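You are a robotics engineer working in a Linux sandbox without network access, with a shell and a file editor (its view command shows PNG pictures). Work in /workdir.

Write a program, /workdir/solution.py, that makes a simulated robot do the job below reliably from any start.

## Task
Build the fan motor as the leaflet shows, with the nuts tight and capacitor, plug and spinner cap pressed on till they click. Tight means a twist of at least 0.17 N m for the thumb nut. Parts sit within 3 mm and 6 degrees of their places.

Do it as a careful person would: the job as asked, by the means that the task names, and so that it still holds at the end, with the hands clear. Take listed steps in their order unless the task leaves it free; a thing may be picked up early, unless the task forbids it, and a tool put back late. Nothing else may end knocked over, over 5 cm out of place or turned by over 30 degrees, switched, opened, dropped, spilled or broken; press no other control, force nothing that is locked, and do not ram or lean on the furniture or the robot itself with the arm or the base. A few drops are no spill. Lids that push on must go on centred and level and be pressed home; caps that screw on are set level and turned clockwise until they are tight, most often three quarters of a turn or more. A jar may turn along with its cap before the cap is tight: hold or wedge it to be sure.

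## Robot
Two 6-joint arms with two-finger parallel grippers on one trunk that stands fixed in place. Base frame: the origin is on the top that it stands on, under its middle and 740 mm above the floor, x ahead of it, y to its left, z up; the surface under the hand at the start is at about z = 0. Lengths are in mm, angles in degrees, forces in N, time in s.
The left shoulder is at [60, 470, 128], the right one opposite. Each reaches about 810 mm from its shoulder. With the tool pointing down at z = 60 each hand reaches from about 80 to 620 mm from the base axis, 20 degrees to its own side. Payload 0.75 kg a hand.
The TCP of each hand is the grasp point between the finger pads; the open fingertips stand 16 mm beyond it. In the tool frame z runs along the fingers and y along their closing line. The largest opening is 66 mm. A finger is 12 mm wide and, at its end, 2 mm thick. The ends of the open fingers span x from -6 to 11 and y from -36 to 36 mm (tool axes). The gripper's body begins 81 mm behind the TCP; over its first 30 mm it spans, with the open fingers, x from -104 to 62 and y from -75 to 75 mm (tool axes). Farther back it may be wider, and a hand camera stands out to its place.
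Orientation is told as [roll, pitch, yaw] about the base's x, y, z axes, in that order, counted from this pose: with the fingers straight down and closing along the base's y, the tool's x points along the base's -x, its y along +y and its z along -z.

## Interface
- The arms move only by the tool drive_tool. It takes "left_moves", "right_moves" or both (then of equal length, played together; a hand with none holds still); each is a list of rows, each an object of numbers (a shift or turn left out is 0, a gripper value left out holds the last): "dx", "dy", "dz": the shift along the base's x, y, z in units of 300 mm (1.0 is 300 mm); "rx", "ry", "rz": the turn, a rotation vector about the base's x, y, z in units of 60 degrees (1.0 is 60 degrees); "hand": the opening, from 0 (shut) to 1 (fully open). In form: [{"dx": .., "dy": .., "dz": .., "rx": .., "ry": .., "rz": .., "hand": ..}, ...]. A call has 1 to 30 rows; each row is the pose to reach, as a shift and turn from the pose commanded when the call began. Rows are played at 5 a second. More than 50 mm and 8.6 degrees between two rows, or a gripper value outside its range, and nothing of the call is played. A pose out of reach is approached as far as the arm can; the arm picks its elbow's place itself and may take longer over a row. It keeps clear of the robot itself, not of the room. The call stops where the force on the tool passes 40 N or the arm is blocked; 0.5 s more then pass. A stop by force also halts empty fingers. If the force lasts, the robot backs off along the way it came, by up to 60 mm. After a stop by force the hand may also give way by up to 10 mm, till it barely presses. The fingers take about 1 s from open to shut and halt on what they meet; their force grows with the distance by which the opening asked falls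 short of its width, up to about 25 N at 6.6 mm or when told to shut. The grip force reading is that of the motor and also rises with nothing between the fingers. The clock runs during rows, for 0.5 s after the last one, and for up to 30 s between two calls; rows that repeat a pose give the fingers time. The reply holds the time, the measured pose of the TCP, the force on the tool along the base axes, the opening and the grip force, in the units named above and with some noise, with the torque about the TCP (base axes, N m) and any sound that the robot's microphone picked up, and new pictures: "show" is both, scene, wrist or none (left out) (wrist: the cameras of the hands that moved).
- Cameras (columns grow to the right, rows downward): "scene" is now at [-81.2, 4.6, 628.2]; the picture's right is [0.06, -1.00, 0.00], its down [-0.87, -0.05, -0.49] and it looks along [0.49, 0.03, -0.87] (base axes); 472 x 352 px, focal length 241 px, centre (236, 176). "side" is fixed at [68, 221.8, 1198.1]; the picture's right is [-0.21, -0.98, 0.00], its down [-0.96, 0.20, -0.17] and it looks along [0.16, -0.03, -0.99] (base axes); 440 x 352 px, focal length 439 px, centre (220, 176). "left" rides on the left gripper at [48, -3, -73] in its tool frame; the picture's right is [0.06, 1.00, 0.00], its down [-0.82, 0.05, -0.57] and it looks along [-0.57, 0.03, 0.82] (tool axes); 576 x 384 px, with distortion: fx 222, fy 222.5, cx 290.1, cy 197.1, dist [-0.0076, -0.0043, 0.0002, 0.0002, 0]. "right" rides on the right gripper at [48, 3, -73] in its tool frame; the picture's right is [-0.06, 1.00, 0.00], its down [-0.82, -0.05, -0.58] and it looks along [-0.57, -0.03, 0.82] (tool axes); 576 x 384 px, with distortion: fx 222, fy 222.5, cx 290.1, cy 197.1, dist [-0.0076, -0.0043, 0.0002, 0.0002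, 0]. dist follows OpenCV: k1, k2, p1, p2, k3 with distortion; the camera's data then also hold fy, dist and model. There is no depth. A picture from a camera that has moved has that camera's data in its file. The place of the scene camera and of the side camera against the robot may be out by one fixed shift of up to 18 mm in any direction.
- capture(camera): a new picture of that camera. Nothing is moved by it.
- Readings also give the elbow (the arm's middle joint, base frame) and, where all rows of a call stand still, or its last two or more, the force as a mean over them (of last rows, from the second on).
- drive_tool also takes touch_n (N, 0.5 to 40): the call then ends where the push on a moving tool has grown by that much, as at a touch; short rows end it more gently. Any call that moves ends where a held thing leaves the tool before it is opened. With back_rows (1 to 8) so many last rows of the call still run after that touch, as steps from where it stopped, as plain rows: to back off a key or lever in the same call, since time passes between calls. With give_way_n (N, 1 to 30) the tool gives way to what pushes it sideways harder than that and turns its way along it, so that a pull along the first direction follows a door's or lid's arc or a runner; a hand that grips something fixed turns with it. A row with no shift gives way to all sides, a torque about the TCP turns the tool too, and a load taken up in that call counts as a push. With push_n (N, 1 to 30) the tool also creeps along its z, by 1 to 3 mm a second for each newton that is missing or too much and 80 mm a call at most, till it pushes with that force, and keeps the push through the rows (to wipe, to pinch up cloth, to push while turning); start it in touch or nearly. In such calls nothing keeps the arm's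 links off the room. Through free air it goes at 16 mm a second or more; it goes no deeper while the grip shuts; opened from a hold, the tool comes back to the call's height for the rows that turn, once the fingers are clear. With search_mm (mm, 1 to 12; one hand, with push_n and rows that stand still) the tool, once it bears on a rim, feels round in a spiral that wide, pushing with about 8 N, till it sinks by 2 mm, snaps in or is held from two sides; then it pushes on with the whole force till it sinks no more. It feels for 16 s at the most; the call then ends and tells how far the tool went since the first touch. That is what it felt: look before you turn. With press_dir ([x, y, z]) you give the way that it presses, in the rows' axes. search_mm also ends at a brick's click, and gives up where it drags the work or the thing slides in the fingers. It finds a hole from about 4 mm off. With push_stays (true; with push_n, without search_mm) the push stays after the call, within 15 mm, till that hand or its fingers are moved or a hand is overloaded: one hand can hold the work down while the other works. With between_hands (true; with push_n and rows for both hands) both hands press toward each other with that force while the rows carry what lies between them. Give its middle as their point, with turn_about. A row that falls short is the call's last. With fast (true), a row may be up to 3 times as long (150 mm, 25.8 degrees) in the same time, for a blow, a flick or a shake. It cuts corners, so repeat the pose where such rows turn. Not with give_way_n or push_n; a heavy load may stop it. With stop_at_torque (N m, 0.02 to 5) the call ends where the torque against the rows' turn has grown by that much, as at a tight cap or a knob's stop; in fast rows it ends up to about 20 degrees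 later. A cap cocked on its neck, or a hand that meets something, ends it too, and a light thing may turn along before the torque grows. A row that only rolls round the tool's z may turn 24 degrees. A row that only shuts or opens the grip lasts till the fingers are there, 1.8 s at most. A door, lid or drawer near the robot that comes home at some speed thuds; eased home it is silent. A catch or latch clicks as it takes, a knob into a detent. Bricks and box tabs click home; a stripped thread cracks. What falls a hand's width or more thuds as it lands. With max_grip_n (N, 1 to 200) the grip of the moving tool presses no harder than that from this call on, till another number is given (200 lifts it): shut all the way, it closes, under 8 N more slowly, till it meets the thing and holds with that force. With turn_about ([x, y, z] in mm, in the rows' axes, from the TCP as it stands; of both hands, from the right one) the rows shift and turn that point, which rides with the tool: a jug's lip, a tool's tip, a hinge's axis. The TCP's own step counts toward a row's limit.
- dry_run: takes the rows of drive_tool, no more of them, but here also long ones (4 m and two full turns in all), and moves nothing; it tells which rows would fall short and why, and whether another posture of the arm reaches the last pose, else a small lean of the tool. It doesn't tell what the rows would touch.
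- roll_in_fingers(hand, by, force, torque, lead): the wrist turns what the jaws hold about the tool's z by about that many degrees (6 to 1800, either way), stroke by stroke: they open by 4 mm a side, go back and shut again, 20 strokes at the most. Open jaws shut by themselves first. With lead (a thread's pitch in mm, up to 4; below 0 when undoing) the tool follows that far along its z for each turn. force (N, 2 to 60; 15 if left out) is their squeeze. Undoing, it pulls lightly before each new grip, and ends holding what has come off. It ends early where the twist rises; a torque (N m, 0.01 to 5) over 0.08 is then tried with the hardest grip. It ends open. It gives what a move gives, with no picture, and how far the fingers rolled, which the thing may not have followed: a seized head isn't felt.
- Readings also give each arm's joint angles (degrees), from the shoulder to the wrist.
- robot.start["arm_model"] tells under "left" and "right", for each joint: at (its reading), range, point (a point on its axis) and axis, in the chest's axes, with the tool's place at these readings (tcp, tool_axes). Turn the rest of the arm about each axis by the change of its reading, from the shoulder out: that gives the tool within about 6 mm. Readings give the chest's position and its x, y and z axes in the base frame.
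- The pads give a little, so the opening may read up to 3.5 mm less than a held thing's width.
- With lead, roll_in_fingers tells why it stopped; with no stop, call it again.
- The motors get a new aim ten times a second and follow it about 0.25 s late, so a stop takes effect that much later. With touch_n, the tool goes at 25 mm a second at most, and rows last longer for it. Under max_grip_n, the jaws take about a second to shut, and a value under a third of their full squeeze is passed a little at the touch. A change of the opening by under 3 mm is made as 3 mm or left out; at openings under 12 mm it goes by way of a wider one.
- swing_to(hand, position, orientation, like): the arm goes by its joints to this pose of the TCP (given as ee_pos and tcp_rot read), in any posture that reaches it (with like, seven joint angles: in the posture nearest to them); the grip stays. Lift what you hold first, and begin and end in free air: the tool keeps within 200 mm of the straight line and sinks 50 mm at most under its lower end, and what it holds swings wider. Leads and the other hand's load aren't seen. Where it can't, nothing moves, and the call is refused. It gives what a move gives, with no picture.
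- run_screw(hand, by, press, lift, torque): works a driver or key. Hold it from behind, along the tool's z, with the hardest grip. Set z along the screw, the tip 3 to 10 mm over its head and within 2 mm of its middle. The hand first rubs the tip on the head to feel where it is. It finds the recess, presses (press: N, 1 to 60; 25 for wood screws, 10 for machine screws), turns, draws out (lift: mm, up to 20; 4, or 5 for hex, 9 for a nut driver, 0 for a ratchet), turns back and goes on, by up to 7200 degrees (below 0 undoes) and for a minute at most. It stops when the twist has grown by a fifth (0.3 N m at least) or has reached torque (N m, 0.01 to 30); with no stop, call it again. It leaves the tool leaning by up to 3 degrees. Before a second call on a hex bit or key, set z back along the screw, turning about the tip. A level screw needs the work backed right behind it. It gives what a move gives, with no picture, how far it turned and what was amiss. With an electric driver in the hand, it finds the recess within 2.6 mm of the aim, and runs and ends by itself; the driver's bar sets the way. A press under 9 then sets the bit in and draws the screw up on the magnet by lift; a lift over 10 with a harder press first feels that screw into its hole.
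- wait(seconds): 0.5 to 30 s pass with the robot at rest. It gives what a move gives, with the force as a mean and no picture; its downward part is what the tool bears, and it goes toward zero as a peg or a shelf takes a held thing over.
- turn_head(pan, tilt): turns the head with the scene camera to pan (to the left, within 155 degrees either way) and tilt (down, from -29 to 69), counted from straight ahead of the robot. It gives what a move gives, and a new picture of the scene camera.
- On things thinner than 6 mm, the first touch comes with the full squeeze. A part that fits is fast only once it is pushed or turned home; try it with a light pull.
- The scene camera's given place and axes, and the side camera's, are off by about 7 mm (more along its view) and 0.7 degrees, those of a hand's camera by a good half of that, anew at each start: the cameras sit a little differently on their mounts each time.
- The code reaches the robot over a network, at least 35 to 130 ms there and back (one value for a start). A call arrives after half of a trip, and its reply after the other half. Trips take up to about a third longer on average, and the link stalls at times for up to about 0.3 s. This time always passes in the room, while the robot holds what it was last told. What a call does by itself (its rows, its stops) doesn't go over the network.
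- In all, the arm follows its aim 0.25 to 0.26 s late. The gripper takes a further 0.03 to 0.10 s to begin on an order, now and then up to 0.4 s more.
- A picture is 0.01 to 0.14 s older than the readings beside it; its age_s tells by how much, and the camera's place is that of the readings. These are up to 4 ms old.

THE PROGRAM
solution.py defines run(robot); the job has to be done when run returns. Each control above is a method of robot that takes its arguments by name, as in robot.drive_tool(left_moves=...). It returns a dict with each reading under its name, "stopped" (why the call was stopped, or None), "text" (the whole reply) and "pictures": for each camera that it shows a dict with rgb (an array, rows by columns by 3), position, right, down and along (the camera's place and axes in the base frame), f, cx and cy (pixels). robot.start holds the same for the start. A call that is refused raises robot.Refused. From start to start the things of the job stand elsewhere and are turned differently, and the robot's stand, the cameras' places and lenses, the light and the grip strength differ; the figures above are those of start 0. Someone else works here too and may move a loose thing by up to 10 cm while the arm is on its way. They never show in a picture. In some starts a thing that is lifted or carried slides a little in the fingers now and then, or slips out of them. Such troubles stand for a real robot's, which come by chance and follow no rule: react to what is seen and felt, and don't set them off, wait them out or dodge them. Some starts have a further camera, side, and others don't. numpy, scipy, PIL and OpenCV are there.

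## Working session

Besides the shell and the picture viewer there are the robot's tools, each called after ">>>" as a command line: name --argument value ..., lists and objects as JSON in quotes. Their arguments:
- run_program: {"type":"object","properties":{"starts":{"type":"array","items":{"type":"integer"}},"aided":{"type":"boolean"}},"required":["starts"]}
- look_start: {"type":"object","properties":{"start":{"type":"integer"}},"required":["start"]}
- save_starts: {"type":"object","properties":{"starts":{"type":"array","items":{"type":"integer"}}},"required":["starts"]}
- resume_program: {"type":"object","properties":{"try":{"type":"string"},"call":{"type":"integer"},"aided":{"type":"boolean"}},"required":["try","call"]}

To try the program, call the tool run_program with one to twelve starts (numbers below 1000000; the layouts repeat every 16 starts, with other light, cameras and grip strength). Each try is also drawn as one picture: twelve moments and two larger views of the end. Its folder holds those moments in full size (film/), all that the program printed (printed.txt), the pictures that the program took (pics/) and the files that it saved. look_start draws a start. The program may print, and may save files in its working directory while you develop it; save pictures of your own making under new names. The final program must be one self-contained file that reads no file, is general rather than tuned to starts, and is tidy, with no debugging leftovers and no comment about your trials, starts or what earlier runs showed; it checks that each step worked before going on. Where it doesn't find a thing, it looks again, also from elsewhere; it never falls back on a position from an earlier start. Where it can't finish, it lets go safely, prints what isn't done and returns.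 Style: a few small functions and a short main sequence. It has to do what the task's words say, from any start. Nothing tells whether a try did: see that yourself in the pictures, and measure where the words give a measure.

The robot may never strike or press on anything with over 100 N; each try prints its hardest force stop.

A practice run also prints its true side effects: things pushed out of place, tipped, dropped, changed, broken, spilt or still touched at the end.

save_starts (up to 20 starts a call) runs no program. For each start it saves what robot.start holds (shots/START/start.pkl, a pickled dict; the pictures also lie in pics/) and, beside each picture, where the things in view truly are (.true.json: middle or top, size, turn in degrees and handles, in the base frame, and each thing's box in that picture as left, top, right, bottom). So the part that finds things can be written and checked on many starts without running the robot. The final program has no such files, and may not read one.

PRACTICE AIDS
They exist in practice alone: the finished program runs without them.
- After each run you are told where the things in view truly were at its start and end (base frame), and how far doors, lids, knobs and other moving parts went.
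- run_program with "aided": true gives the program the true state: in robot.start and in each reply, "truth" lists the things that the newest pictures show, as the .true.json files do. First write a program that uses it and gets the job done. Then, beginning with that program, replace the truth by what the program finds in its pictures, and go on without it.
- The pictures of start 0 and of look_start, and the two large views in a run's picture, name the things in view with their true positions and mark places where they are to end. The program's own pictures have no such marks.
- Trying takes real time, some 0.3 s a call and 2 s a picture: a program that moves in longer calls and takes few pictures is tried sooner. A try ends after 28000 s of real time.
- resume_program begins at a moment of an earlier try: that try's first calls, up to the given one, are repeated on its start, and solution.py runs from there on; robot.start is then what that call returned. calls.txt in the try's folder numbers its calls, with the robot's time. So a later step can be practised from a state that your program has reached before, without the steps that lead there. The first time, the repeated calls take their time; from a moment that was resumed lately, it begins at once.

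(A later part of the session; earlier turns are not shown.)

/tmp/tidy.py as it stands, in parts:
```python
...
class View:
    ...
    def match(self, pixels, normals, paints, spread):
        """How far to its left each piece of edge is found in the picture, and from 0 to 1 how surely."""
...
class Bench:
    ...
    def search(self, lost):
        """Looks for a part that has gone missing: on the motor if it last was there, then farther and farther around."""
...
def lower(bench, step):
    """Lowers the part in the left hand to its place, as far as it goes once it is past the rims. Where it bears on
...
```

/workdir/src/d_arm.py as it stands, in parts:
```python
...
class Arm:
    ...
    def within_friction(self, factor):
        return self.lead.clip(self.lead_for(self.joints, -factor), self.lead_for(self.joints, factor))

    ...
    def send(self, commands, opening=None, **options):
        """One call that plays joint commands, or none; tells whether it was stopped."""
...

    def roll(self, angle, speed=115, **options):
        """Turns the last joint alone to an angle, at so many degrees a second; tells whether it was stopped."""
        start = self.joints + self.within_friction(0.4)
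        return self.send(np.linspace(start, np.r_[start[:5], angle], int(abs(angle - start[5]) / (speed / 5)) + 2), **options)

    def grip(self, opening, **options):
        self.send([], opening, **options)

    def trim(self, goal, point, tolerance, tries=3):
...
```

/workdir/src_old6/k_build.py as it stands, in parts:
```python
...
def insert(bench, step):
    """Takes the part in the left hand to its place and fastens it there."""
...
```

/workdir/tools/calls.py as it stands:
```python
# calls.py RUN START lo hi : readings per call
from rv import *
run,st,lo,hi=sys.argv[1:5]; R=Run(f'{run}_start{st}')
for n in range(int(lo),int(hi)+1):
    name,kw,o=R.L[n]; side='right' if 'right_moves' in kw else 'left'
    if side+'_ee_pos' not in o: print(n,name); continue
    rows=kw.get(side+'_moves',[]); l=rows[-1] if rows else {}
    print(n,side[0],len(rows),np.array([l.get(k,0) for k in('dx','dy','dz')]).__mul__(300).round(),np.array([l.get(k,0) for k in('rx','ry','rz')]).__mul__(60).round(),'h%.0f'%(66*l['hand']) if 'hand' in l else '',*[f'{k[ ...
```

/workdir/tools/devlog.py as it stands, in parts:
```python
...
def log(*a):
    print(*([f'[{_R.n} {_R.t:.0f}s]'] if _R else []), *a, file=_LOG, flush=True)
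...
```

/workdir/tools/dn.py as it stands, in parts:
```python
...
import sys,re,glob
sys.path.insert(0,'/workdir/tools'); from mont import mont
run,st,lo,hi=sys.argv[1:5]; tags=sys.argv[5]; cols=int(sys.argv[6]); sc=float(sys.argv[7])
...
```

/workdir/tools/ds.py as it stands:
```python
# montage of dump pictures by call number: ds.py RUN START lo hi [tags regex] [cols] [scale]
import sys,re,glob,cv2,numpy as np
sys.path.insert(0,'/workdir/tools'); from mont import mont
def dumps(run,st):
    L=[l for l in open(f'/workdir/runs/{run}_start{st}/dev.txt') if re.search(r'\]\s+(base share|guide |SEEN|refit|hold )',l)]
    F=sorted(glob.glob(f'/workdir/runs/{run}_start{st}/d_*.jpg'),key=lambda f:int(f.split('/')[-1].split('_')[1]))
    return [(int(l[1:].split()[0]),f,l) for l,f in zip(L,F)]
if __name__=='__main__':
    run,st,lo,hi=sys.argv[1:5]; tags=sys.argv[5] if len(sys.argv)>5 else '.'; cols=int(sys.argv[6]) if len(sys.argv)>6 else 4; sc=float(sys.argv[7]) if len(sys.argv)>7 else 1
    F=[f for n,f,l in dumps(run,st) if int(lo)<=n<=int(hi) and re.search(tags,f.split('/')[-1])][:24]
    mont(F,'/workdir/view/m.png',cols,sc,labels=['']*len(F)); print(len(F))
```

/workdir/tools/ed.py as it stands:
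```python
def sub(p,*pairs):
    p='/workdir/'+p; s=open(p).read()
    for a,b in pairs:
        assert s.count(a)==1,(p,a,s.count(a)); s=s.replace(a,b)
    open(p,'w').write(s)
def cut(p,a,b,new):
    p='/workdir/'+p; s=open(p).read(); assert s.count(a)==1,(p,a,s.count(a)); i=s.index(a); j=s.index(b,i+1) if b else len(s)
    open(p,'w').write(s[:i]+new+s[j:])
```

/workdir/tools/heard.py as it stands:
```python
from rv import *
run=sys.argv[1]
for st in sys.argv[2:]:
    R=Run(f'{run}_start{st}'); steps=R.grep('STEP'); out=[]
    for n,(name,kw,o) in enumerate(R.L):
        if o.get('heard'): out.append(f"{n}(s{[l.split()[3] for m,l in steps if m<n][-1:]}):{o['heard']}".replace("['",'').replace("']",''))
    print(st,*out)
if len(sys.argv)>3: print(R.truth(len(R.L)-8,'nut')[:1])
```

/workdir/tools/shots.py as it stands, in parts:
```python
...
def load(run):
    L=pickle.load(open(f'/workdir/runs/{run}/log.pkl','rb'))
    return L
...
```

```bash
cd /workdir && cat > /tmp/ns.py <<'E'
import re,glob,sys,numpy as np
for run in sys.argv[1:]:
  for f in sorted(glob.glob(f'runs/{run}_*/dev.txt')):
    L=open(f).readlines(); out=[]; F=[]; free=[]
    for i,l in enumerate(L):
        m=re.search(r'ROLLED (slow|more|fast) \[(.*?)\] roll (\S+) gap (\S+) \[(.*?)\] \[(.*?)\]',l)
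        if m:
            tz=float(m[5].split(',')[2]); st='torque' in L[i-1] and 'STOP' in L[i-1]; left='left the tool' in L[i-1]
            if m[1]=='fast':
                if not st and not left: free.append(tz)
                continue
            if m[1]=='slow':
                g=re.search(r'force (\S+)',next(x for x in L[i::-1] if 'gripped [' in x)); F.append(float(g[1]))
                out.append('T' if st else 'L' if left else '%d'%(tz*100))
            else: out.append('(%s)|'%('T' if st else 'L' if left else '%d'%(tz*100)))
    print(f[5:17],'F %.0f free %.2f'%(np.median(F),np.median(free)),' '.join(out)[:330])
E
python3 /tmp/ns.py 020 021
```

```text
020_start75/ F 33 free 0.02 T (35)| T (35)| 16 T (26)| T (12)|
020_start76/ F 33 free 0.03 4 7 4 7 44 T (6)| T (7)| 24 21 30 T (36)| T (13)|
020_start77/ F 26 free 0.02 T (37)| 43 T (9)| 7 T (25)| T (40)|
020_start78/ F 30 free 0.02 5 5 T (33)| 43 47 40 28 T (39)| 47 L 21 -11 15 17 30 T (27)| T (39)|
020_start79/ F 33 free 0.03 57 50 T (20)| T (T)| T (40)| 17 T (36)|
020_start80/ F 33 free 0.04 -2 T (30)| T (39)| T (42)| 3 T (30)|
020_start81/ F 26 free 0.03 24 13 T (31)| 43 18 38 20 T (35)| T (38)| 30 T (31)|
020_start82/ F 33 free 0.02 49 T (18)| 25 46 38 T (3)| 20 -4 11 16 9 T (42)| 50 T (13)|
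020_start84/ F 33 free 0.04 3 T (31)| T (2)| 49 49 T (13)| T (4)|
020_start86/ F 26 free 0.02 44 T (26)| 39 T (14)| T (24)| 0 T (28)|
020_start87/ F 33 free 0.02 T (28)| 2 3 T (35)| 48 28 39 T (27)| 3 6 5 6 8 T (36)|
020_start88/ F 24 free 0.03 25 10 T (25)| 4 3 T (21)| L 36 17 18 13 T (26)| 22 T (11)|
021_start101 F 29 free 0.02 T (38)| 47 41 46 37 39 39 22 16 15 38 15 7 10 5 2 T (43)| 9 6 36 40 39 T (14)| 22 20 40 25 42 42 36 42 47 44 39 36 47 34 39 36 6 46 39 40 43 54 22 28 24 48 24 18 34 T (37)|
021_start104 F 33 free 0.04 23 13 6 22 26 22 27 0 30 25 30 33 38 30 35 35 35 34 34 33 37 37 34 -7 -13 -7 -6 18 L 40 13 68 30 38 12 34 35 18 27 L L 23 10 21 18 30 15 21 T (23)| 3 1 18 14 36 37 42 37 30 38 48 44 41 43 34 44 32 41 6 44 33 19 44 15 54 32 12 23 39 13 12 18 37 34 -5 14 38 35 0 11 -4 34 3 6 4 28 28 -6 33 27 25 23 22 2 28 23 T (34)| 3 3 32 27 25 1
021_start89/ F 33 free 0.03 0 2 41 26 19 27 T (25)| 6 17 14 16 11 22 8 6 12 T (36)| 5 2 19 8 7 37 27 7 8 12 23 T (28)| 4 1 44 12 1 11 32 T (40)|
021_start90/ F 29 free 0.03 37 41 28 41 34 34 15 15 3 10 21 25 22 20 26 25 22 21 19 19 T (25)| T (2)| 32 30 38 -18 27 26 18 30 20 8 31 26 21 20 3 15 16 11 16 10 15 16 12 12 7 7 3 12 T (L)| 15 17 T (40)|
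021_start91/ F 25 free 0.02 4 13 40 10 12 14 13 7 20 19 7 12 13 11 43 T (27)| 28 33 33 24 38 37 35 49 5 38 43 33 42 31 28 45 42 28 24 48 30 28 39 26 11 12 36 6 8 0 14 8 9 36 T (24)| 20 30 19 23 22 22 19 22 -6 20 7 19 16 11 13 20 10 21 5 14 13 12 23 15 14 7 20 7 18 19 3 1 12 16 23 1 0 T (22)| 5 4 8 26 11 25 -1 11 19 16 26 22 28 20 16 10 17 36 27 36 37 38 25
021_start92/ F 33 free 0.03 32 31 33 30 37 35 3 33 37 52 54 42 38 14 47 3 17 -5 35 23 27 49 28 37 28 40 18 27 19 24 26 31 25 23 3 7 7 T (32)| 25 23 16 17 15 17 21 14 26 7 6 19 38 14 7 37 39 33 40 37 47 46 34 35 42 32 36 36 6 45 43 43 -1 35 -1 46 37 41 44 35 40 -2 -8 34 8 45 44 81 49 50 53 49 13 34 18 10 13 34 5 28 10 27 15 19 16 13 0 12 34 40 43 8 38 8 12 
021_start93/ F 32 free 0.03 16 T (31)| 1 T (37)| 35 30 33 32 23 31 T (11)| T (41)|
021_start94/ F 23 free 0.03 2 2 28 31 28 0 36 30 14 18 16 22 21 14 31 23 21 20 11 23 -2 20 22 28 20 14 17 20 18 14 15 14 22 18 9 14 23 18 20 10 18 16 16 T (24)| 28 21 28 27 26 31 32 5 39 13 16 9 17 36 -4 7 6 32 T (33)| 26 1 16 26 25 2 8 -2 25 25 25 28 31 28 32 36 34 28 30 36 31 7 28 38 44 11 31 38 -10 -3 35 0 38 32 19 39 9 -8 -10 15 14 27 14 16 26 19 28 13
021_start95/ F 30 free 0.04 8 18 12 13 24 T (36)| 21 3 17 22 17 15 15 26 24 12 36 34 33 36 35 44 38 38 43 39 39 37 41 44 28 40 40 45 40 T (4)| 34 32 -12 2 56 47 24 16 25 T (37)| 42 49 34 20 39 11 34 6 T (16)|
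021_start96/ F 33 free 0.03 22 26 T (28)| 48 54 37 42 44 -7 32 51 12 25 42 33 11 5 T (37)| 38 -12 41 22 19 26 19 23 16 27 19 20 16 21 21 13 6 9 13 2 5 17 26 8 23 L 13 17 6 5 4 T (27)| 44 46 26 40 7 8 6 43 34 37 30 2 6 31 24 31 26 2 15 T (44)|
021_start97/ F 33 free 0.03 16 16 12 12 22 8 11 6 3 21 32 21 32 20 33 31 18 35 40 26 30 32 41 34 41 36 46 38 42 38 47 35 37 43 42 38 38 55 -8 34 41 51 57 42 50 46 -8 46 39 51 31 64 50 46 12 28 16 L -8 23 7 21 -4 26 L 61 23 25 30 25 31 28 15 24 28 30 T (40)| 50 50 41 44 -2 53 49 28 36 53 44 59 50 T (24)| 25 5 17 8 18 4 4 4 36 33 16 39 44 42 T (16)|
021_start98/ F 29 free 0.04 -2 5 26 T (34)| 16 37 41 42 36 35 31 41 45 42 37 44 37 45 41 2 31 62 17 54 8 13 37 31 14 17 27 38 22 43 40 10 42 6 35 10 10 2 1 37 7 9 4 39 28 35 5 34 T (31)| 14 16 17 13 11 10 16 5 4 10 20 5 22 7 6 21 15 20 13 12 24 26 2 21 9 28 4 25 31 26 18 28 28 31 31 28 32 30 44 35 28 30 36 37 33 38 36 35 36 40 31 37 37 36 -7 35 37 37 36 -3
```

```bash
cd /workdir && cat > /tmp/ns2.py <<'E'
import pickle,glob,sys,numpy as np
np.set_printoptions(precision=2,suppress=True,linewidth=200)
R=[]
for run in sys.argv[1:]:
  for f in sorted(glob.glob(f'runs/{run}_*/log.pkl')):
    h=open(f,'rb'); prev=None
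    while True:
        try: name,kw,o=pickle.load(h)
        except EOFError: break
        if name=='drive_tool' and kw.get('stop_at_torque') in (0.19,):
            rows=kw['left_moves']; rv=np.array([[r['rx'],r['ry'],r['rz']] for r in rows])*60
            st=o['stopped'] or ''
            R.append((run,np.linalg.norm(rv[0]),rv[0][2],'torque' in st,'left the' in st,prev['left_wrist_torque'][2],o['left_wrist_torque'][2],int(st.split('row ')[1].split()[0]) if 'row ' in st else 0,*rv[0]))
        prev=o
for run in sys.argv[1:]:
    A=np.array([r[1:] for r in R if r[0]==run],float); print(run,len(A))
    for lo,hi in ((0,1e-4),(1e-4,.01),(.01,.03),(.03,.06),(.06,.1),(.1,.15),(.15,.2),(.2,.3),(.3,.5),(.5,.8),(.8,9)):
        B=A[(A[:,0]>=lo)&(A[:,0]<hi)]
        if len(B): print(f'  first turn {lo}-{hi}: n {len(B)} T {B[:,2].sum():.0f} missed(>0.33) {((B[:,2]==0)&(B[:,5]>.33)).sum()} rows', np.sort(B[B[:,2]>0,6]).astype(int)[:40])
A=np.array([r[1:] for r in R],float)
print(A[A[:,2]>0][:,[0,7,8,9,4,6]][-45:])
E
python3 /tmp/ns2.py 020 021
```

```text
020 120
  first turn 0-0.0001: n 25 T 23 missed(>0.33) 0 rows [ 4  4  4  4  4  4  4  4  4  4  4  4  4  5  6  6  6  7  7  8  9 14 18]
  first turn 0.0001-0.01: n 6 T 5 missed(>0.33) 0 rows [ 4  4  8 14 16]
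  first turn 0.01-0.03: n 7 T 7 missed(>0.33) 0 rows [ 4  5  7  9 13 16 16]
  first turn 0.03-0.06: n 12 T 8 missed(>0.33) 1 rows [ 4  4  5  5  9 11 13 15]
  first turn 0.06-0.1: n 16 T 1 missed(>0.33) 2 rows [11]
  first turn 0.1-0.15: n 22 T 2 missed(>0.33) 8 rows [5 6]
  first turn 0.15-0.2: n 8 T 1 missed(>0.33) 1 rows [9]
  first turn 0.2-0.3: n 12 T 0 missed(>0.33) 4 rows []
  first turn 0.3-0.5: n 11 T 1 missed(>0.33) 4 rows [22]
  first turn 0.5-0.8: n 1 T 0 missed(>0.33) 1 rows []
021 1203
  first turn 0-0.0001: n 4 T 4 missed(>0.33) 0 rows [ 4  5  8 15]
  first turn 0.0001-0.01: n 1 T 1 missed(>0.33) 0 rows [4]
  first turn 0.01-0.03: n 7 T 7 missed(>0.33) 0 rows [ 4  4  4  4  4  4 11]
  first turn 0.03-0.06: n 18 T 15 missed(>0.33) 1 rows [ 4  4  4  4  4  4  4  4  4  5  8 10 11 13 16]
  first turn 0.06-0.1: n 29 T 5 missed(>0.33) 11 rows [ 4  7 15 16 17]
  first turn 0.1-0.15: n 30 T 2 missed(>0.33) 4 rows [ 6 10]
  first turn 0.15-0.2: n 36 T 2 missed(>0.33) 16 rows [ 8 21]
  first turn 0.2-0.3: n 91 T 4 missed(>0.33) 26 rows [ 3  6  7 23]
  first turn 0.3-0.5: n 366 T 3 missed(>0.33) 123 rows [ 5  7 10]
  first turn 0.5-0.8: n 523 T 3 missed(>0.33) 183 rows [ 8 11 22]
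  first turn 0.8-9: n 98 T 1 missed(>0.33) 22 rows [10]
[[ 0.02  0.02  0.    0.01 -0.04  4.  ]
 [ 0.01  0.01  0.01  0.    0.06  4.  ]
 [ 0.   -0.   -0.   -0.    0.05  4.  ]
 [ 0.35 -0.18 -0.17 -0.26 -0.1  10.  ]
 [ 0.05 -0.01  0.01  0.05  0.12  4.  ]
 [ 0.03  0.02 -0.02 -0.    0.06  4.  ]
 [ 0.05 -0.03 -0.04  0.02  0.03  4.  ]
 [ 0.02 -0.   -0.    0.02 -0.02 11.  ]
 [ 0.    0.    0.    0.   -0.01 15.  ]
 [ 0.05  0.04  0.03  0.   -0.07  5.  ]
 [ 0.31 -0.04  0.   -0.31 -0.07  7.  ]
 [ 0.03 -0.02 -0.02 -0.    0.02  4.  ]
 [ 0.73 -0.49 -0.27 -0.48 -0.03 22.  ]
 [ 0.05  0.04  0.03  0.   -0.05  8.  ]
 [ 0.1   0.07 -0.01 -0.07 -0.01 17.  ]
 [ 0.24  0.23  0.05 -0.04 -0.05 23.  ]
 [ 0.05 -0.03 -0.02 -0.04 -0.04 13.  ]
 [ 0.05 -0.02  0.02  0.04  0.05  4.  ]
 [ 0.05 -0.04 -0.03 -0.    0.04  4.  ]
 [ 0.04 -0.02 -0.02  0.02 -0.06  4.  ]
 [ 0.    0.    0.    0.    0.02  4.  ]
 [ 0.01 -0.01 -0.   -0.01  0.01  4.  ]
 [ 0.05 -0.03  0.02 -0.03 -0.03 11.  ]
 [ 0.83 -0.52 -0.38 -0.53 -0.11 10.  ]
 [ 0.05 -0.    0.   -0.05  0.02  4.  ]
 [ 0.    0.    0.    0.   -0.05  5.  ]
 [ 0.    0.    0.    0.   -0.03  8.  ]
 [ 0.12  0.    0.   -0.12 -0.06  6.  ]
 [ 0.18 -0.11 -0.07 -0.12 -0.07  8.  ]
 [ 0.28  0.18  0.12 -0.17  0.    6.  ]
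 [ 0.05 -0.02 -0.03  0.04  0.02 16.  ]
 [ 0.06  0.04 -0.04  0.    0.    4.  ]
 [ 0.22  0.14  0.11 -0.12  0.    3.  ]
 [ 0.52 -0.47 -0.07 -0.2  -0.04 11.  ]
 [ 0.07 -0.   -0.   -0.07  0.02 16.  ]
 [ 0.39 -0.23  0.08 -0.3  -0.03  5.  ]
 [ 0.05 -0.04 -0.02 -0.02 -0.01 10.  ]
 [ 0.12  0.08  0.02 -0.09 -0.02 10.  ]
 [ 0.02 -0.02 -0.02  0.   -0.03  4.  ]
 [ 0.08 -0.03  0.05 -0.05  0.03  7.  ]
 [ 0.09 -0.03  0.05 -0.07  0.02  4.  ]
 [ 0.06 -0.02 -0.05 -0.01  0.   15.  ]
 [ 0.28  0.19  0.09 -0.19 -0.01  7.  ]
 [ 0.05 -0.04 -0.02  0.03  0.05  4.  ]
 [ 0.05  0.05  0.02  0.    0.07  4.  ]]
```

```bash
cd /workdir && cat > /tmp/ns3.py <<'E'
import pickle,glob,sys,re,numpy as np
for run in sys.argv[1:]:
  for f in sorted(glob.glob(f'runs/{run}_*/log.pkl')):
    steps={int(m[1]):int(m[2]) for l in open(f.replace('log.pkl','dev.txt')) for m in [re.match(r'\[(\d+) .*STEP (\d+)',l)] if m}
    h=open(f,'rb'); n=-1; out=''; k=0
    while True:
        try: name,kw,o=pickle.load(h)
        except EOFError: break
        n+=1
        if name=='drive_tool' and kw.get('stop_at_torque')==0.08:
            rv=np.array([[r['rx'],r['ry'],r['rz']] for r in kw['left_moves']])*60; st=o['stopped'] or ''
            c='T' if 'torque' in st else 'L' if 'left the' in st else 'X' if st else 'O'
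            k+=1
            if k<=10: out+=c if np.linalg.norm(rv[0])<.055 else c.lower()
        if n in steps and 10<steps[n]<=14: out+=' | '; k=0
    print(f[5:17],out)
E
python3 /tmp/ns3.py 020 021
```

```text
020_start75/ OoOOOoOT | OOOOOOOt | OOOOOOoT | OOoooOT | 
020_start76/ OoOoOotlT | OOOOOOT | OOOOOOTT | OOOOOOoT | 
020_start77/ ooOooOOT | OOOOooT | OoOOOoOT | OooOOOoT | 
020_start78/ otOoOOOT | oOOoOoTlT | OOOooOTTTt | ooooOOoT | 
020_start79/ OOOOoOTT | OooOoOT | OooOOOoT | OOOooOl | 
020_start80/ OOOoOoOl | OOOOOOT | oOOoOOT | OOOOOOT | 
020_start81/ OooOoOTl | OooOOotTl | OoOOOOT | oOoOOOT | 
020_start82/ OOOOOOT | oooOooOTT | oOOOOOoTol | oOoooOT | 
020_start84/ oOOOoOT | oOOOOOT | OOoOOOTl | ooOOoot | 
020_start86/ OOOOooT | OOoOoOT | oooOoOOOoO | OooooOoT | 
020_start87/ OOOOOOT | OOtOOoOT | OOOOOOTT | oOtOootT | 
020_start88/ oOOOOoLL | OoOoOOLL | oOOOooolot | OOOOoOOL | 
021_start101 ooooooT | ooooooTtll | oooooottl | OoooOootll | 
021_start104 oooOOoolll | otooooottl | ooooototll | Oooooollll | 
021_start89/ ooootoolll | oooooOoltl | ooootootlt | Ooootoooll | 
021_start90/ oooOoootll | oooooool | oooooooltl | oooooooll | 
021_start91/ ooOooOtTtl | oOoooooTll | ooooooolll | oooooOtlll | 
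021_start92/ ooooooolll | oOOoooollt | oooooootl | oooOooottl | 
021_start93/ oooooooT | oOOOOOT | ooooOotlll | ooOoOOol | 
021_start94/ oootooolll | oooooooTll | ooooooOotl | ooootOolll | 
021_start95/ ooooooTll | ooooooTlll | ooooootlll | ooOoooTTll | 
021_start96/ oooOOoolT | ooOooOolll | ooooooTltt | ooooooolll | 
021_start97/ ooooooollt | ooOoOoooll | ooOoootltl | 
021_start98/ ooOOotol | oooOootltT | ooooOooltl | OooOooolll | 
```

```bash
cd /workdir && cat > /tmp/p2.py <<'E'
import sys; sys.path.insert(0,'/workdir/tools')
from ed import *
cut('src/d_arm.py','    def roll(self','    def grip(self','''    def roll(self, angle, speed=115, **options):
        """Turns the last joint alone to an angle, at so many degrees a second; tells whether it was stopped. The first
        row is a pure roll, as a stop on torque goes by its axis; then the other joints ease off."""
        start, eased = self.joints + self.lead, self.joints + self.within_friction(0.4)
        angles = np.linspace(start[5], angle, int(abs(angle - start[5]) / (speed / 5)) + 2)[1:]
        return self.send([np.r_[(eased if n else start)[:5], angle] for n, angle in enumerate(angles)], **options)

''')
E
python3 /tmp/p2.py; for s in 90 92; do echo == $s; awk '/STEP 14/,/STEP 16/' runs/021_start$s/dev.txt | grep -E "PECK|pressed|SEEN|TAMP|MISHAP|STEP|sunk" | tail -22 | cut -c1-170; done; echo; grep -h "STOP" runs/021_start{91,92,94,98,101}/dev.txt | grep -v "torque\|left the tool" | cut -c1-150
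```

```text
== 90
[1403 3006s] STEP 14 plug cpu 206 
[1451 3134s]  PECK plug (0, 0) height 6.2 blocked -2.8
[1457 3144s]  PECK plug (-1.1, 0) height 6.4 blocked -2.6
[1462 3154s]  PECK plug (1.1, 0) height 6.4 blocked -2.6
[1469 3165s]  PECK plug (-0.5, 0.8) height 6.2 blocked -2.8
[1474 3174s]  PECK plug (-0.5, -0.8) height 6.0 blocked -3.0
[1479 3183s]  PECK plug (-2, 0) height 6.6 blocked -2.4
[1486 3194s]  PECK plug (0, 0) height 5.5 blocked -3.5
[1493 3205s]  PECK plug (2, 0) height 6.0 blocked -3.0
[1499 3215s]  PECK plug (0.5, 1.2) height 5.9 blocked -3.1
[1504 3224s]  PECK plug (0.5, -1.2) height 6.4 blocked -2.6
[1506 3227s] MISHAP the plug would not go in None
[1528 3269s]   sunk [-0.58  0.25  5.1  -0.61 -0.01  0.23] push -3.6
[1530 3272s]   sunk [-0.51  0.46  1.74  0.18  0.38  0.34] push -0.4
[1532 3274s]   pressed 14 short by 11.1 push 5.0 snap
[1532 3274s]  PECK plug (0, 0) height -0.9 IN
[1534 3278s]  SEEN plug released at -1.0 [1.09] [ 0.76  0.19  0.1   0.46 -1.26 -0.73] sits 
[1534 3278s] STEP 15 capacitor cpu 234 
[1586 3415s]   sunk [-0.06 -0.53  0.61  0.1  -0.11 -0.18] push -8.6
[1586 3415s]  PECK capacitor (0, 0) height 0.6 IN
[1588 3418s]  SEEN capacitor released at 0.7 [0.85] [-0.01  1.97  0.36  4.46 -0.26  0.28] sits 
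[1588 3418s] STEP 16 drive collar cpu 261 
== 92
[2073 4141s] STEP 14 plug cpu 225 
[2113 4242s]   sunk [ 0.14  0.37  3.79 -0.51 -0.6  -0.09] push -2.4
[2115 4244s]   sunk [ 0.01  0.39 -0.74  0.26  0.63 -0.17] push -9.1
[2115 4244s]  PECK plug (0, 0) height -0.7 IN
[2117 4247s]  SEEN plug released at -0.6 [1.15] [-1.18  0.79  0.2   0.87  3.11  0.14] sits 
[2117 4247s] STEP 15 capacitor cpu 247 
[2160 4353s]   sunk [ 0.14 -0.51  1.32 -0.06 -0.08 -0.19] push -8.4
[2162 4356s]   pressed 14 short by 11.4 push 3.4 snap
[2162 4356s]  PECK capacitor (0, 0) height -0.5 IN
[2164 4359s]  SEEN capacitor released at -0.3 [0.85] [-0.15  1.09  0.23  3.07  1.07 -0.05] sits 
[2164 4359s] STEP 16 drive collar cpu 263 

[1926 3872s]    STOP stopped in row 7 (left hand): the force on the tool passed its limit at 46 N (the readings are from after the stop); the commande
[2312 4519s]    STOP stopped in row 4 (left hand): the force on the tool passed its limit at 50 N (the readings are from after the stop); the commande
[2313 4521s]    STOP stopped in row 5 (left hand): the force on the tool passed its limit at 40 N (the readings are from after the stop); the commande
[862 1930s]    STOP stopped in row 5 (left hand): the force on the tool passed its limit at 47 N (the readings are from after the stop); the commanded
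[863 1932s]    STOP stopped in row 5 (left hand): the force on the tool passed its limit at 45 N (the readings are from after the stop); the commanded
[864 1934s]    STOP stopped in row 5 (left hand): the force on the tool passed its limit at 42 N (the readings are from after the stop); the commanded
[866 1938s]    STOP stopped in row 5 (left hand): the force on the tool passed its limit at 44 N (the readings are from after the stop); the commanded
[868 1940s]    STOP stopped in row 4 (left hand): the force on the tool passed its limit at 46 N (the readings are from after the stop); the commanded
[1214 2573s]    STOP stopped in row 9 (left hand): the arm was blocked (hand on something outside); the commanded pose is now the measured one
[2061 4125s]    STOP stopped in row 9 (left hand): the force on the tool passed its limit at 51 N (the readings are from after the stop); the commande
[2929 5513s]    STOP stopped in row 8 (left hand): the force on the tool passed its limit at 54 N (the readings are from after the stop); the commande
[3282 6179s]    STOP stopped in row 9 (left hand): the arm was blocked; the commanded pose is now the measured one
[3286 6196s]    STOP stopped in row 10 (left hand): the arm was blocked; the commanded pose is now the measured one
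[3295 6219s]    STOP stopped in row 22 (left hand): the arm was blocked; the commanded pose is now the measured one
[3401 6589s]    STOP stopped in row 21 (left hand): the force on the tool passed its limit at 40 N (the readings are from after the stop); the command
[3466 6688s]    STOP stopped in row 6 (left hand): the force on the tool passed its limit at 50 N (the readings are from after the stop); the commande
[3467 6690s]    STOP stopped in row 6 (left hand): the force on the tool passed its limit at 40 N (the readings are from after the stop); the commande
[3468 6693s]    STOP stopped in row 12 (left hand): the force on the tool passed its limit at 40 N (the readings are from after the stop); the command
[1981 3866s]    STOP stopped in row 8 (left hand): the force on the tool passed its limit at 48 N (the readings are from after the stop); the commande
[1183 2600s]    STOP stopped in row 3 (left hand): the force on the tool passed its limit at 49 N (the readings are from after the stop); the commande
```

```bash
cd /workdir && awk '/STEP 15/,/STEP 16/' runs/021_start95/dev.txt | grep -v "trim off" | cut -c1-170 | tail -48
```

```text
[1361 3036s]    gripped gap 36.8 (width 38.0) force 29.9
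[1362 3038s]    hold capacitor gap 36.8 len 599 [0.25] [ 1.48 -0.1   7.67 -0.38  1.82  2.05] 
[1362 3038s]   put capacitor cost 0.9785610222017281 at [266.    36.    11.85] axis [-0.  0.  1.]
[1364 3050s]    hold capacitor gap 36.8 len 597 [0.44] [ 1.66  0.26  1.04 -0.21  4.73 -0.08] 
[1367 3054s]    down [ 1.52 -1.89  0.2  -0.42 -0.61  0.02] push 1.2
[1369 3057s]    refit capacitor q 0.71 [0.62 0.61] [-2.63 -0.84 -0.06 -0.04 -0.03  0.86]
[1369 3057s]  plans [0.28]
[1369 3057s]  plan capacitor [264.72  33.39  26.79] direct left cost 0.3 lean 8 width 38 tool tilt 8
[1370 3062s]    refit capacitor q 0.48 [0.59 0.57] [-2.32 -1.52 -0.35 -0.01  0.05 -2.49]
[1372 3065s]    at grip [ 0.56 -0.17 -0.51  0.13 -0.04  0.11] push 2.1
[1373 3066s]    gripped gap 36.8 (width 38.0) force 29.8
[1374 3068s]    hold capacitor gap 36.8 len 672 [0.32] [12.8   0.73  4.56 -1.68 37.32 -0.19] 
[1377 3084s]    hold capacitor gap 36.8 len 657 [0.36] [ 0.   -0.07  0.46 -0.15  0.45  0.1 ] 
[1377 3084s]    base share 0.36 len 1564 [-0.5  -0.49 -0.12 -0.06 -0.13 -0.04]
[1381 3088s]   over rim [1. 1.] [ 0.37  0.09 -0.18]
[1382 3092s]   wedged 8.5 [ 0.7   4.5   2.76 -0.06  0.06  0.06] push -0.3
[1382 3092s]  PECK capacitor (0, 0) height 2.8 IN
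[1384 3095s]    base share 0.27 len 1778 [-0.44 -0.65 -0.4  -0.   -0.07 -0.06]
[1384 3095s]  SEEN capacitor released at 2.7 [0.64 0.6  0.56] [  0.02   4.5    0.03 -10.44   0.82   2.99] OFF 
[1390 3104s]   pressed 22 short by 7.5 push 18.8 None
[1392 3106s]   pressed 30 short by 7.6 push 15.6 None
[1392 3106s]   TAMPED -2.4
[1394 3109s]    base share 0.32 len 1883 [-0.22 -0.42 -0.01 -0.02 -0.12 -0.05]
[1394 3109s]  SEEN capacitor released at -2.4 [0.39 0.41 0.38] [-0.04  2.5  -0.13 -2.75  3.97  2.05] OFF 
[1394 3109s] MISHAP the capacitor does not sit fast in its place [313.7  149.08  39.1 ]
[1396 3119s]   on the motor [0.73 0.74 0.5  0.62]
[1396 3119s]  fitting 1.6199919395512583 0.0 38.0 0.4
[1396 3119s]  plans [0.52]
[1396 3119s]  plan capacitor [313.57 156.74  40.54] direct left cost 0.5 lean 8 width 38 tool tilt 13
[1398 3126s]    refit capacitor q 0.64 [0.45 0.5 ] [ 2.01  8.46  0.04 -3.65 -0.01 -0.09]
[1399 3128s]    refit capacitor q 0.53 [0.66 0.66] [-0.16  0.15 -1.37  0.1   0.05 -0.44]
[1399 3128s] MISHAP the capacitor lies the other way round None
[1399 3128s]  fitting 1.3888379518377698 0.0 38.0 0.8
[1399 3128s]  plans [  inf 11.4  11.86]
[1399 3128s]  plan capacitor [315.5  166.76  39.88] move left cost 11.4 lean 142 width 38 tool tilt 40
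[1400 3138s]    refit capacitor q 0.44 [0.39 0.41] [ 0.62 -7.28 -0.13 -0.07  0.08  0.29]
[1401 3141s]    refit capacitor q 0.41 [0.35 0.37] [-0.24  0.33 -0.11  0.23  0.1  -0.44]
[1405 3146s]    at grip [-0.55 -0.11  1.12  0.25 -0.31  0.22] push -0.9
[1406 3148s]    gripped gap 43.8 (width 38.0) force 30.3
[1408 3150s] MISHAP the fingers missed the capacitor [315.84 159.86  39.65]
[1410 3160s]   on the motor [0.68 0.66 0.5  0.53]
[1410 3160s]  fitting 5.61844156579561 0.0 38.0 0.4
[1410 3160s]  plans [  inf 35.62 31.69]
[1410 3160s]  plan capacitor [315.97 161.4   38.72] move right cost 31.7 lean 135 width 38 tool tilt 56
[1415 3184s]    refit capacitor q 0.26 [0.41 0.6 ] [ 0.09 -5.4   1.15  4.5  -0.23 -0.43]
[1415 3184s] MISHAP the capacitor lies the other way round None
[1415 3184s]  fitting inf 142.5 38.0 0.0
[1418 3196s] END
```

```bash
cd /workdir && sed -n '/STEP 15/,$p' runs/021_start95/dev.txt | grep -v "trim off" | cut -c1-150 | head -12; python3 tools/ds.py 021 95 1355 1396 "" 5 0.75; python3 tools/calls.py 021 90 1581 1588 | cut -c1-260; python3 tools/heard.py 021 89 90 91 92 93 96 98 101 104
```

```text
[1352 3013s] STEP 15 capacitor cpu 289 
[1352 3013s]  fitting 0.8725187364201521 0.0 38.0 0.4
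[1352 3013s]  plans [ inf 7.07 9.34]
[1352 3013s]  plan capacitor [224.3   53.17  19.64] move left cost 7.1 lean 52 width 38 tool tilt 37
[1355 3029s]    refit capacitor q 0.97 [0.55 0.59] [ 0.31 -1.03  0.1  -0.27 -0.07  0.43]
[1360 3035s]    at grip [-1.9   0.51  0.02 -0.16 -0.03  1.85] push -0.7
[1361 3036s]    gripped gap 36.8 (width 38.0) force 29.9
[1362 3038s]    hold capacitor gap 36.8 len 599 [0.25] [ 1.48 -0.1   7.67 -0.38  1.82  2.05] 
[1362 3038s]   put capacitor cost 0.9785610222017281 at [266.    36.    11.85] axis [-0.  0.  1.]
[1364 3050s]    hold capacitor gap 36.8 len 597 [0.44] [ 1.66  0.26  1.04 -0.21  4.73 -0.08] 
[1367 3054s]    down [ 1.52 -1.89  0.2  -0.42 -0.61  0.02] push 1.2
[1369 3057s]    refit capacitor q 0.71 [0.62 0.61] [-2.63 -0.84 -0.06 -0.04 -0.03  0.86]
12
1581 l 1 [-1. -2.  8.] [-1. -1. -0.]  -> [320.8, 47.8, 80.2] [ -2.   9. -91.] F [-2.  4. -1.] T -0.01 gap 36.9   
1582 l 2 [  1.  -3. -11.] [ 8. -4.  0.]  touch=10 -> [321.8, 44.9, 73.3] [  2.  16. -90.] F [-3.  6.  0.] T -0.02 gap 36.9   
1583 l 2 [ 0.  2. -2.] [-0.  0. -0.]  -> [321.3, 45.2, 71.4] [  2.  16. -90.] F [ 1. -2.  0.] T 0.0 gap 36.9   
1584 l 18 [-2. -1.  5.] [-11.   3.  -0.]  -> [321.4, 47.6, 62.2] [ -2.   8. -91.] F [ 3. -2.  4.] T 0.02 gap 36.9   
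1585 l 1 [  2.   4. -14.] [ 2.  1. -0.]  -> [321.4, 47.7, 62.3] [ -2.   7. -91.] F [ 0. -1.  5.] T 0.01 gap 36.9   
1586 l 4 [ -0.   1. -14.] [-0.  0.  0.]  touch=8 -> [321.4, 47.9, 58.1] [ -2.   7. -91.] F [ 0.  0. -9.] T -0.02 gap 36.9 the force on the tool changed by as mu snap 
1587 l 2 [0 0 0] [0 0 0] h53 -> [321.4, 47.9, 58.0] [ -2.   7. -91.] F [ 1. -2.  2.] T 0.0 gap 52.8   
1588 l 6 [-1. -4. 41.] [-0. -0. -1.]  -> [320.8, 44.8, 91.5] [ -3.   8. -91.] F [-1.  2. -1.] T 0.02 gap 52.8   
89 1253(s14):snap 1294(s15):snap 1378(s18):snap
90 1532(s14):snap 1586(s15):snap 1674(s18):snap
91 2602(s14):snap 2653(s15):snap 2736(s18):snap
92 2115(s14):snap 2162(s15):snap 2256(s18):snap
93 819(s14):snap 868(s15):snap 937(s18):snap
96 1504(s14):snap 1545(s15):snap 1646(s18):snap
98 2845(s14):snap 2885(s15):snap 2993(s18):snap
101 1261(s14):snap 1313(s15):snap 1403(s18):snap
104 2731(s14):snap 2773(s15):snap 2852(s18):snap
[]
```

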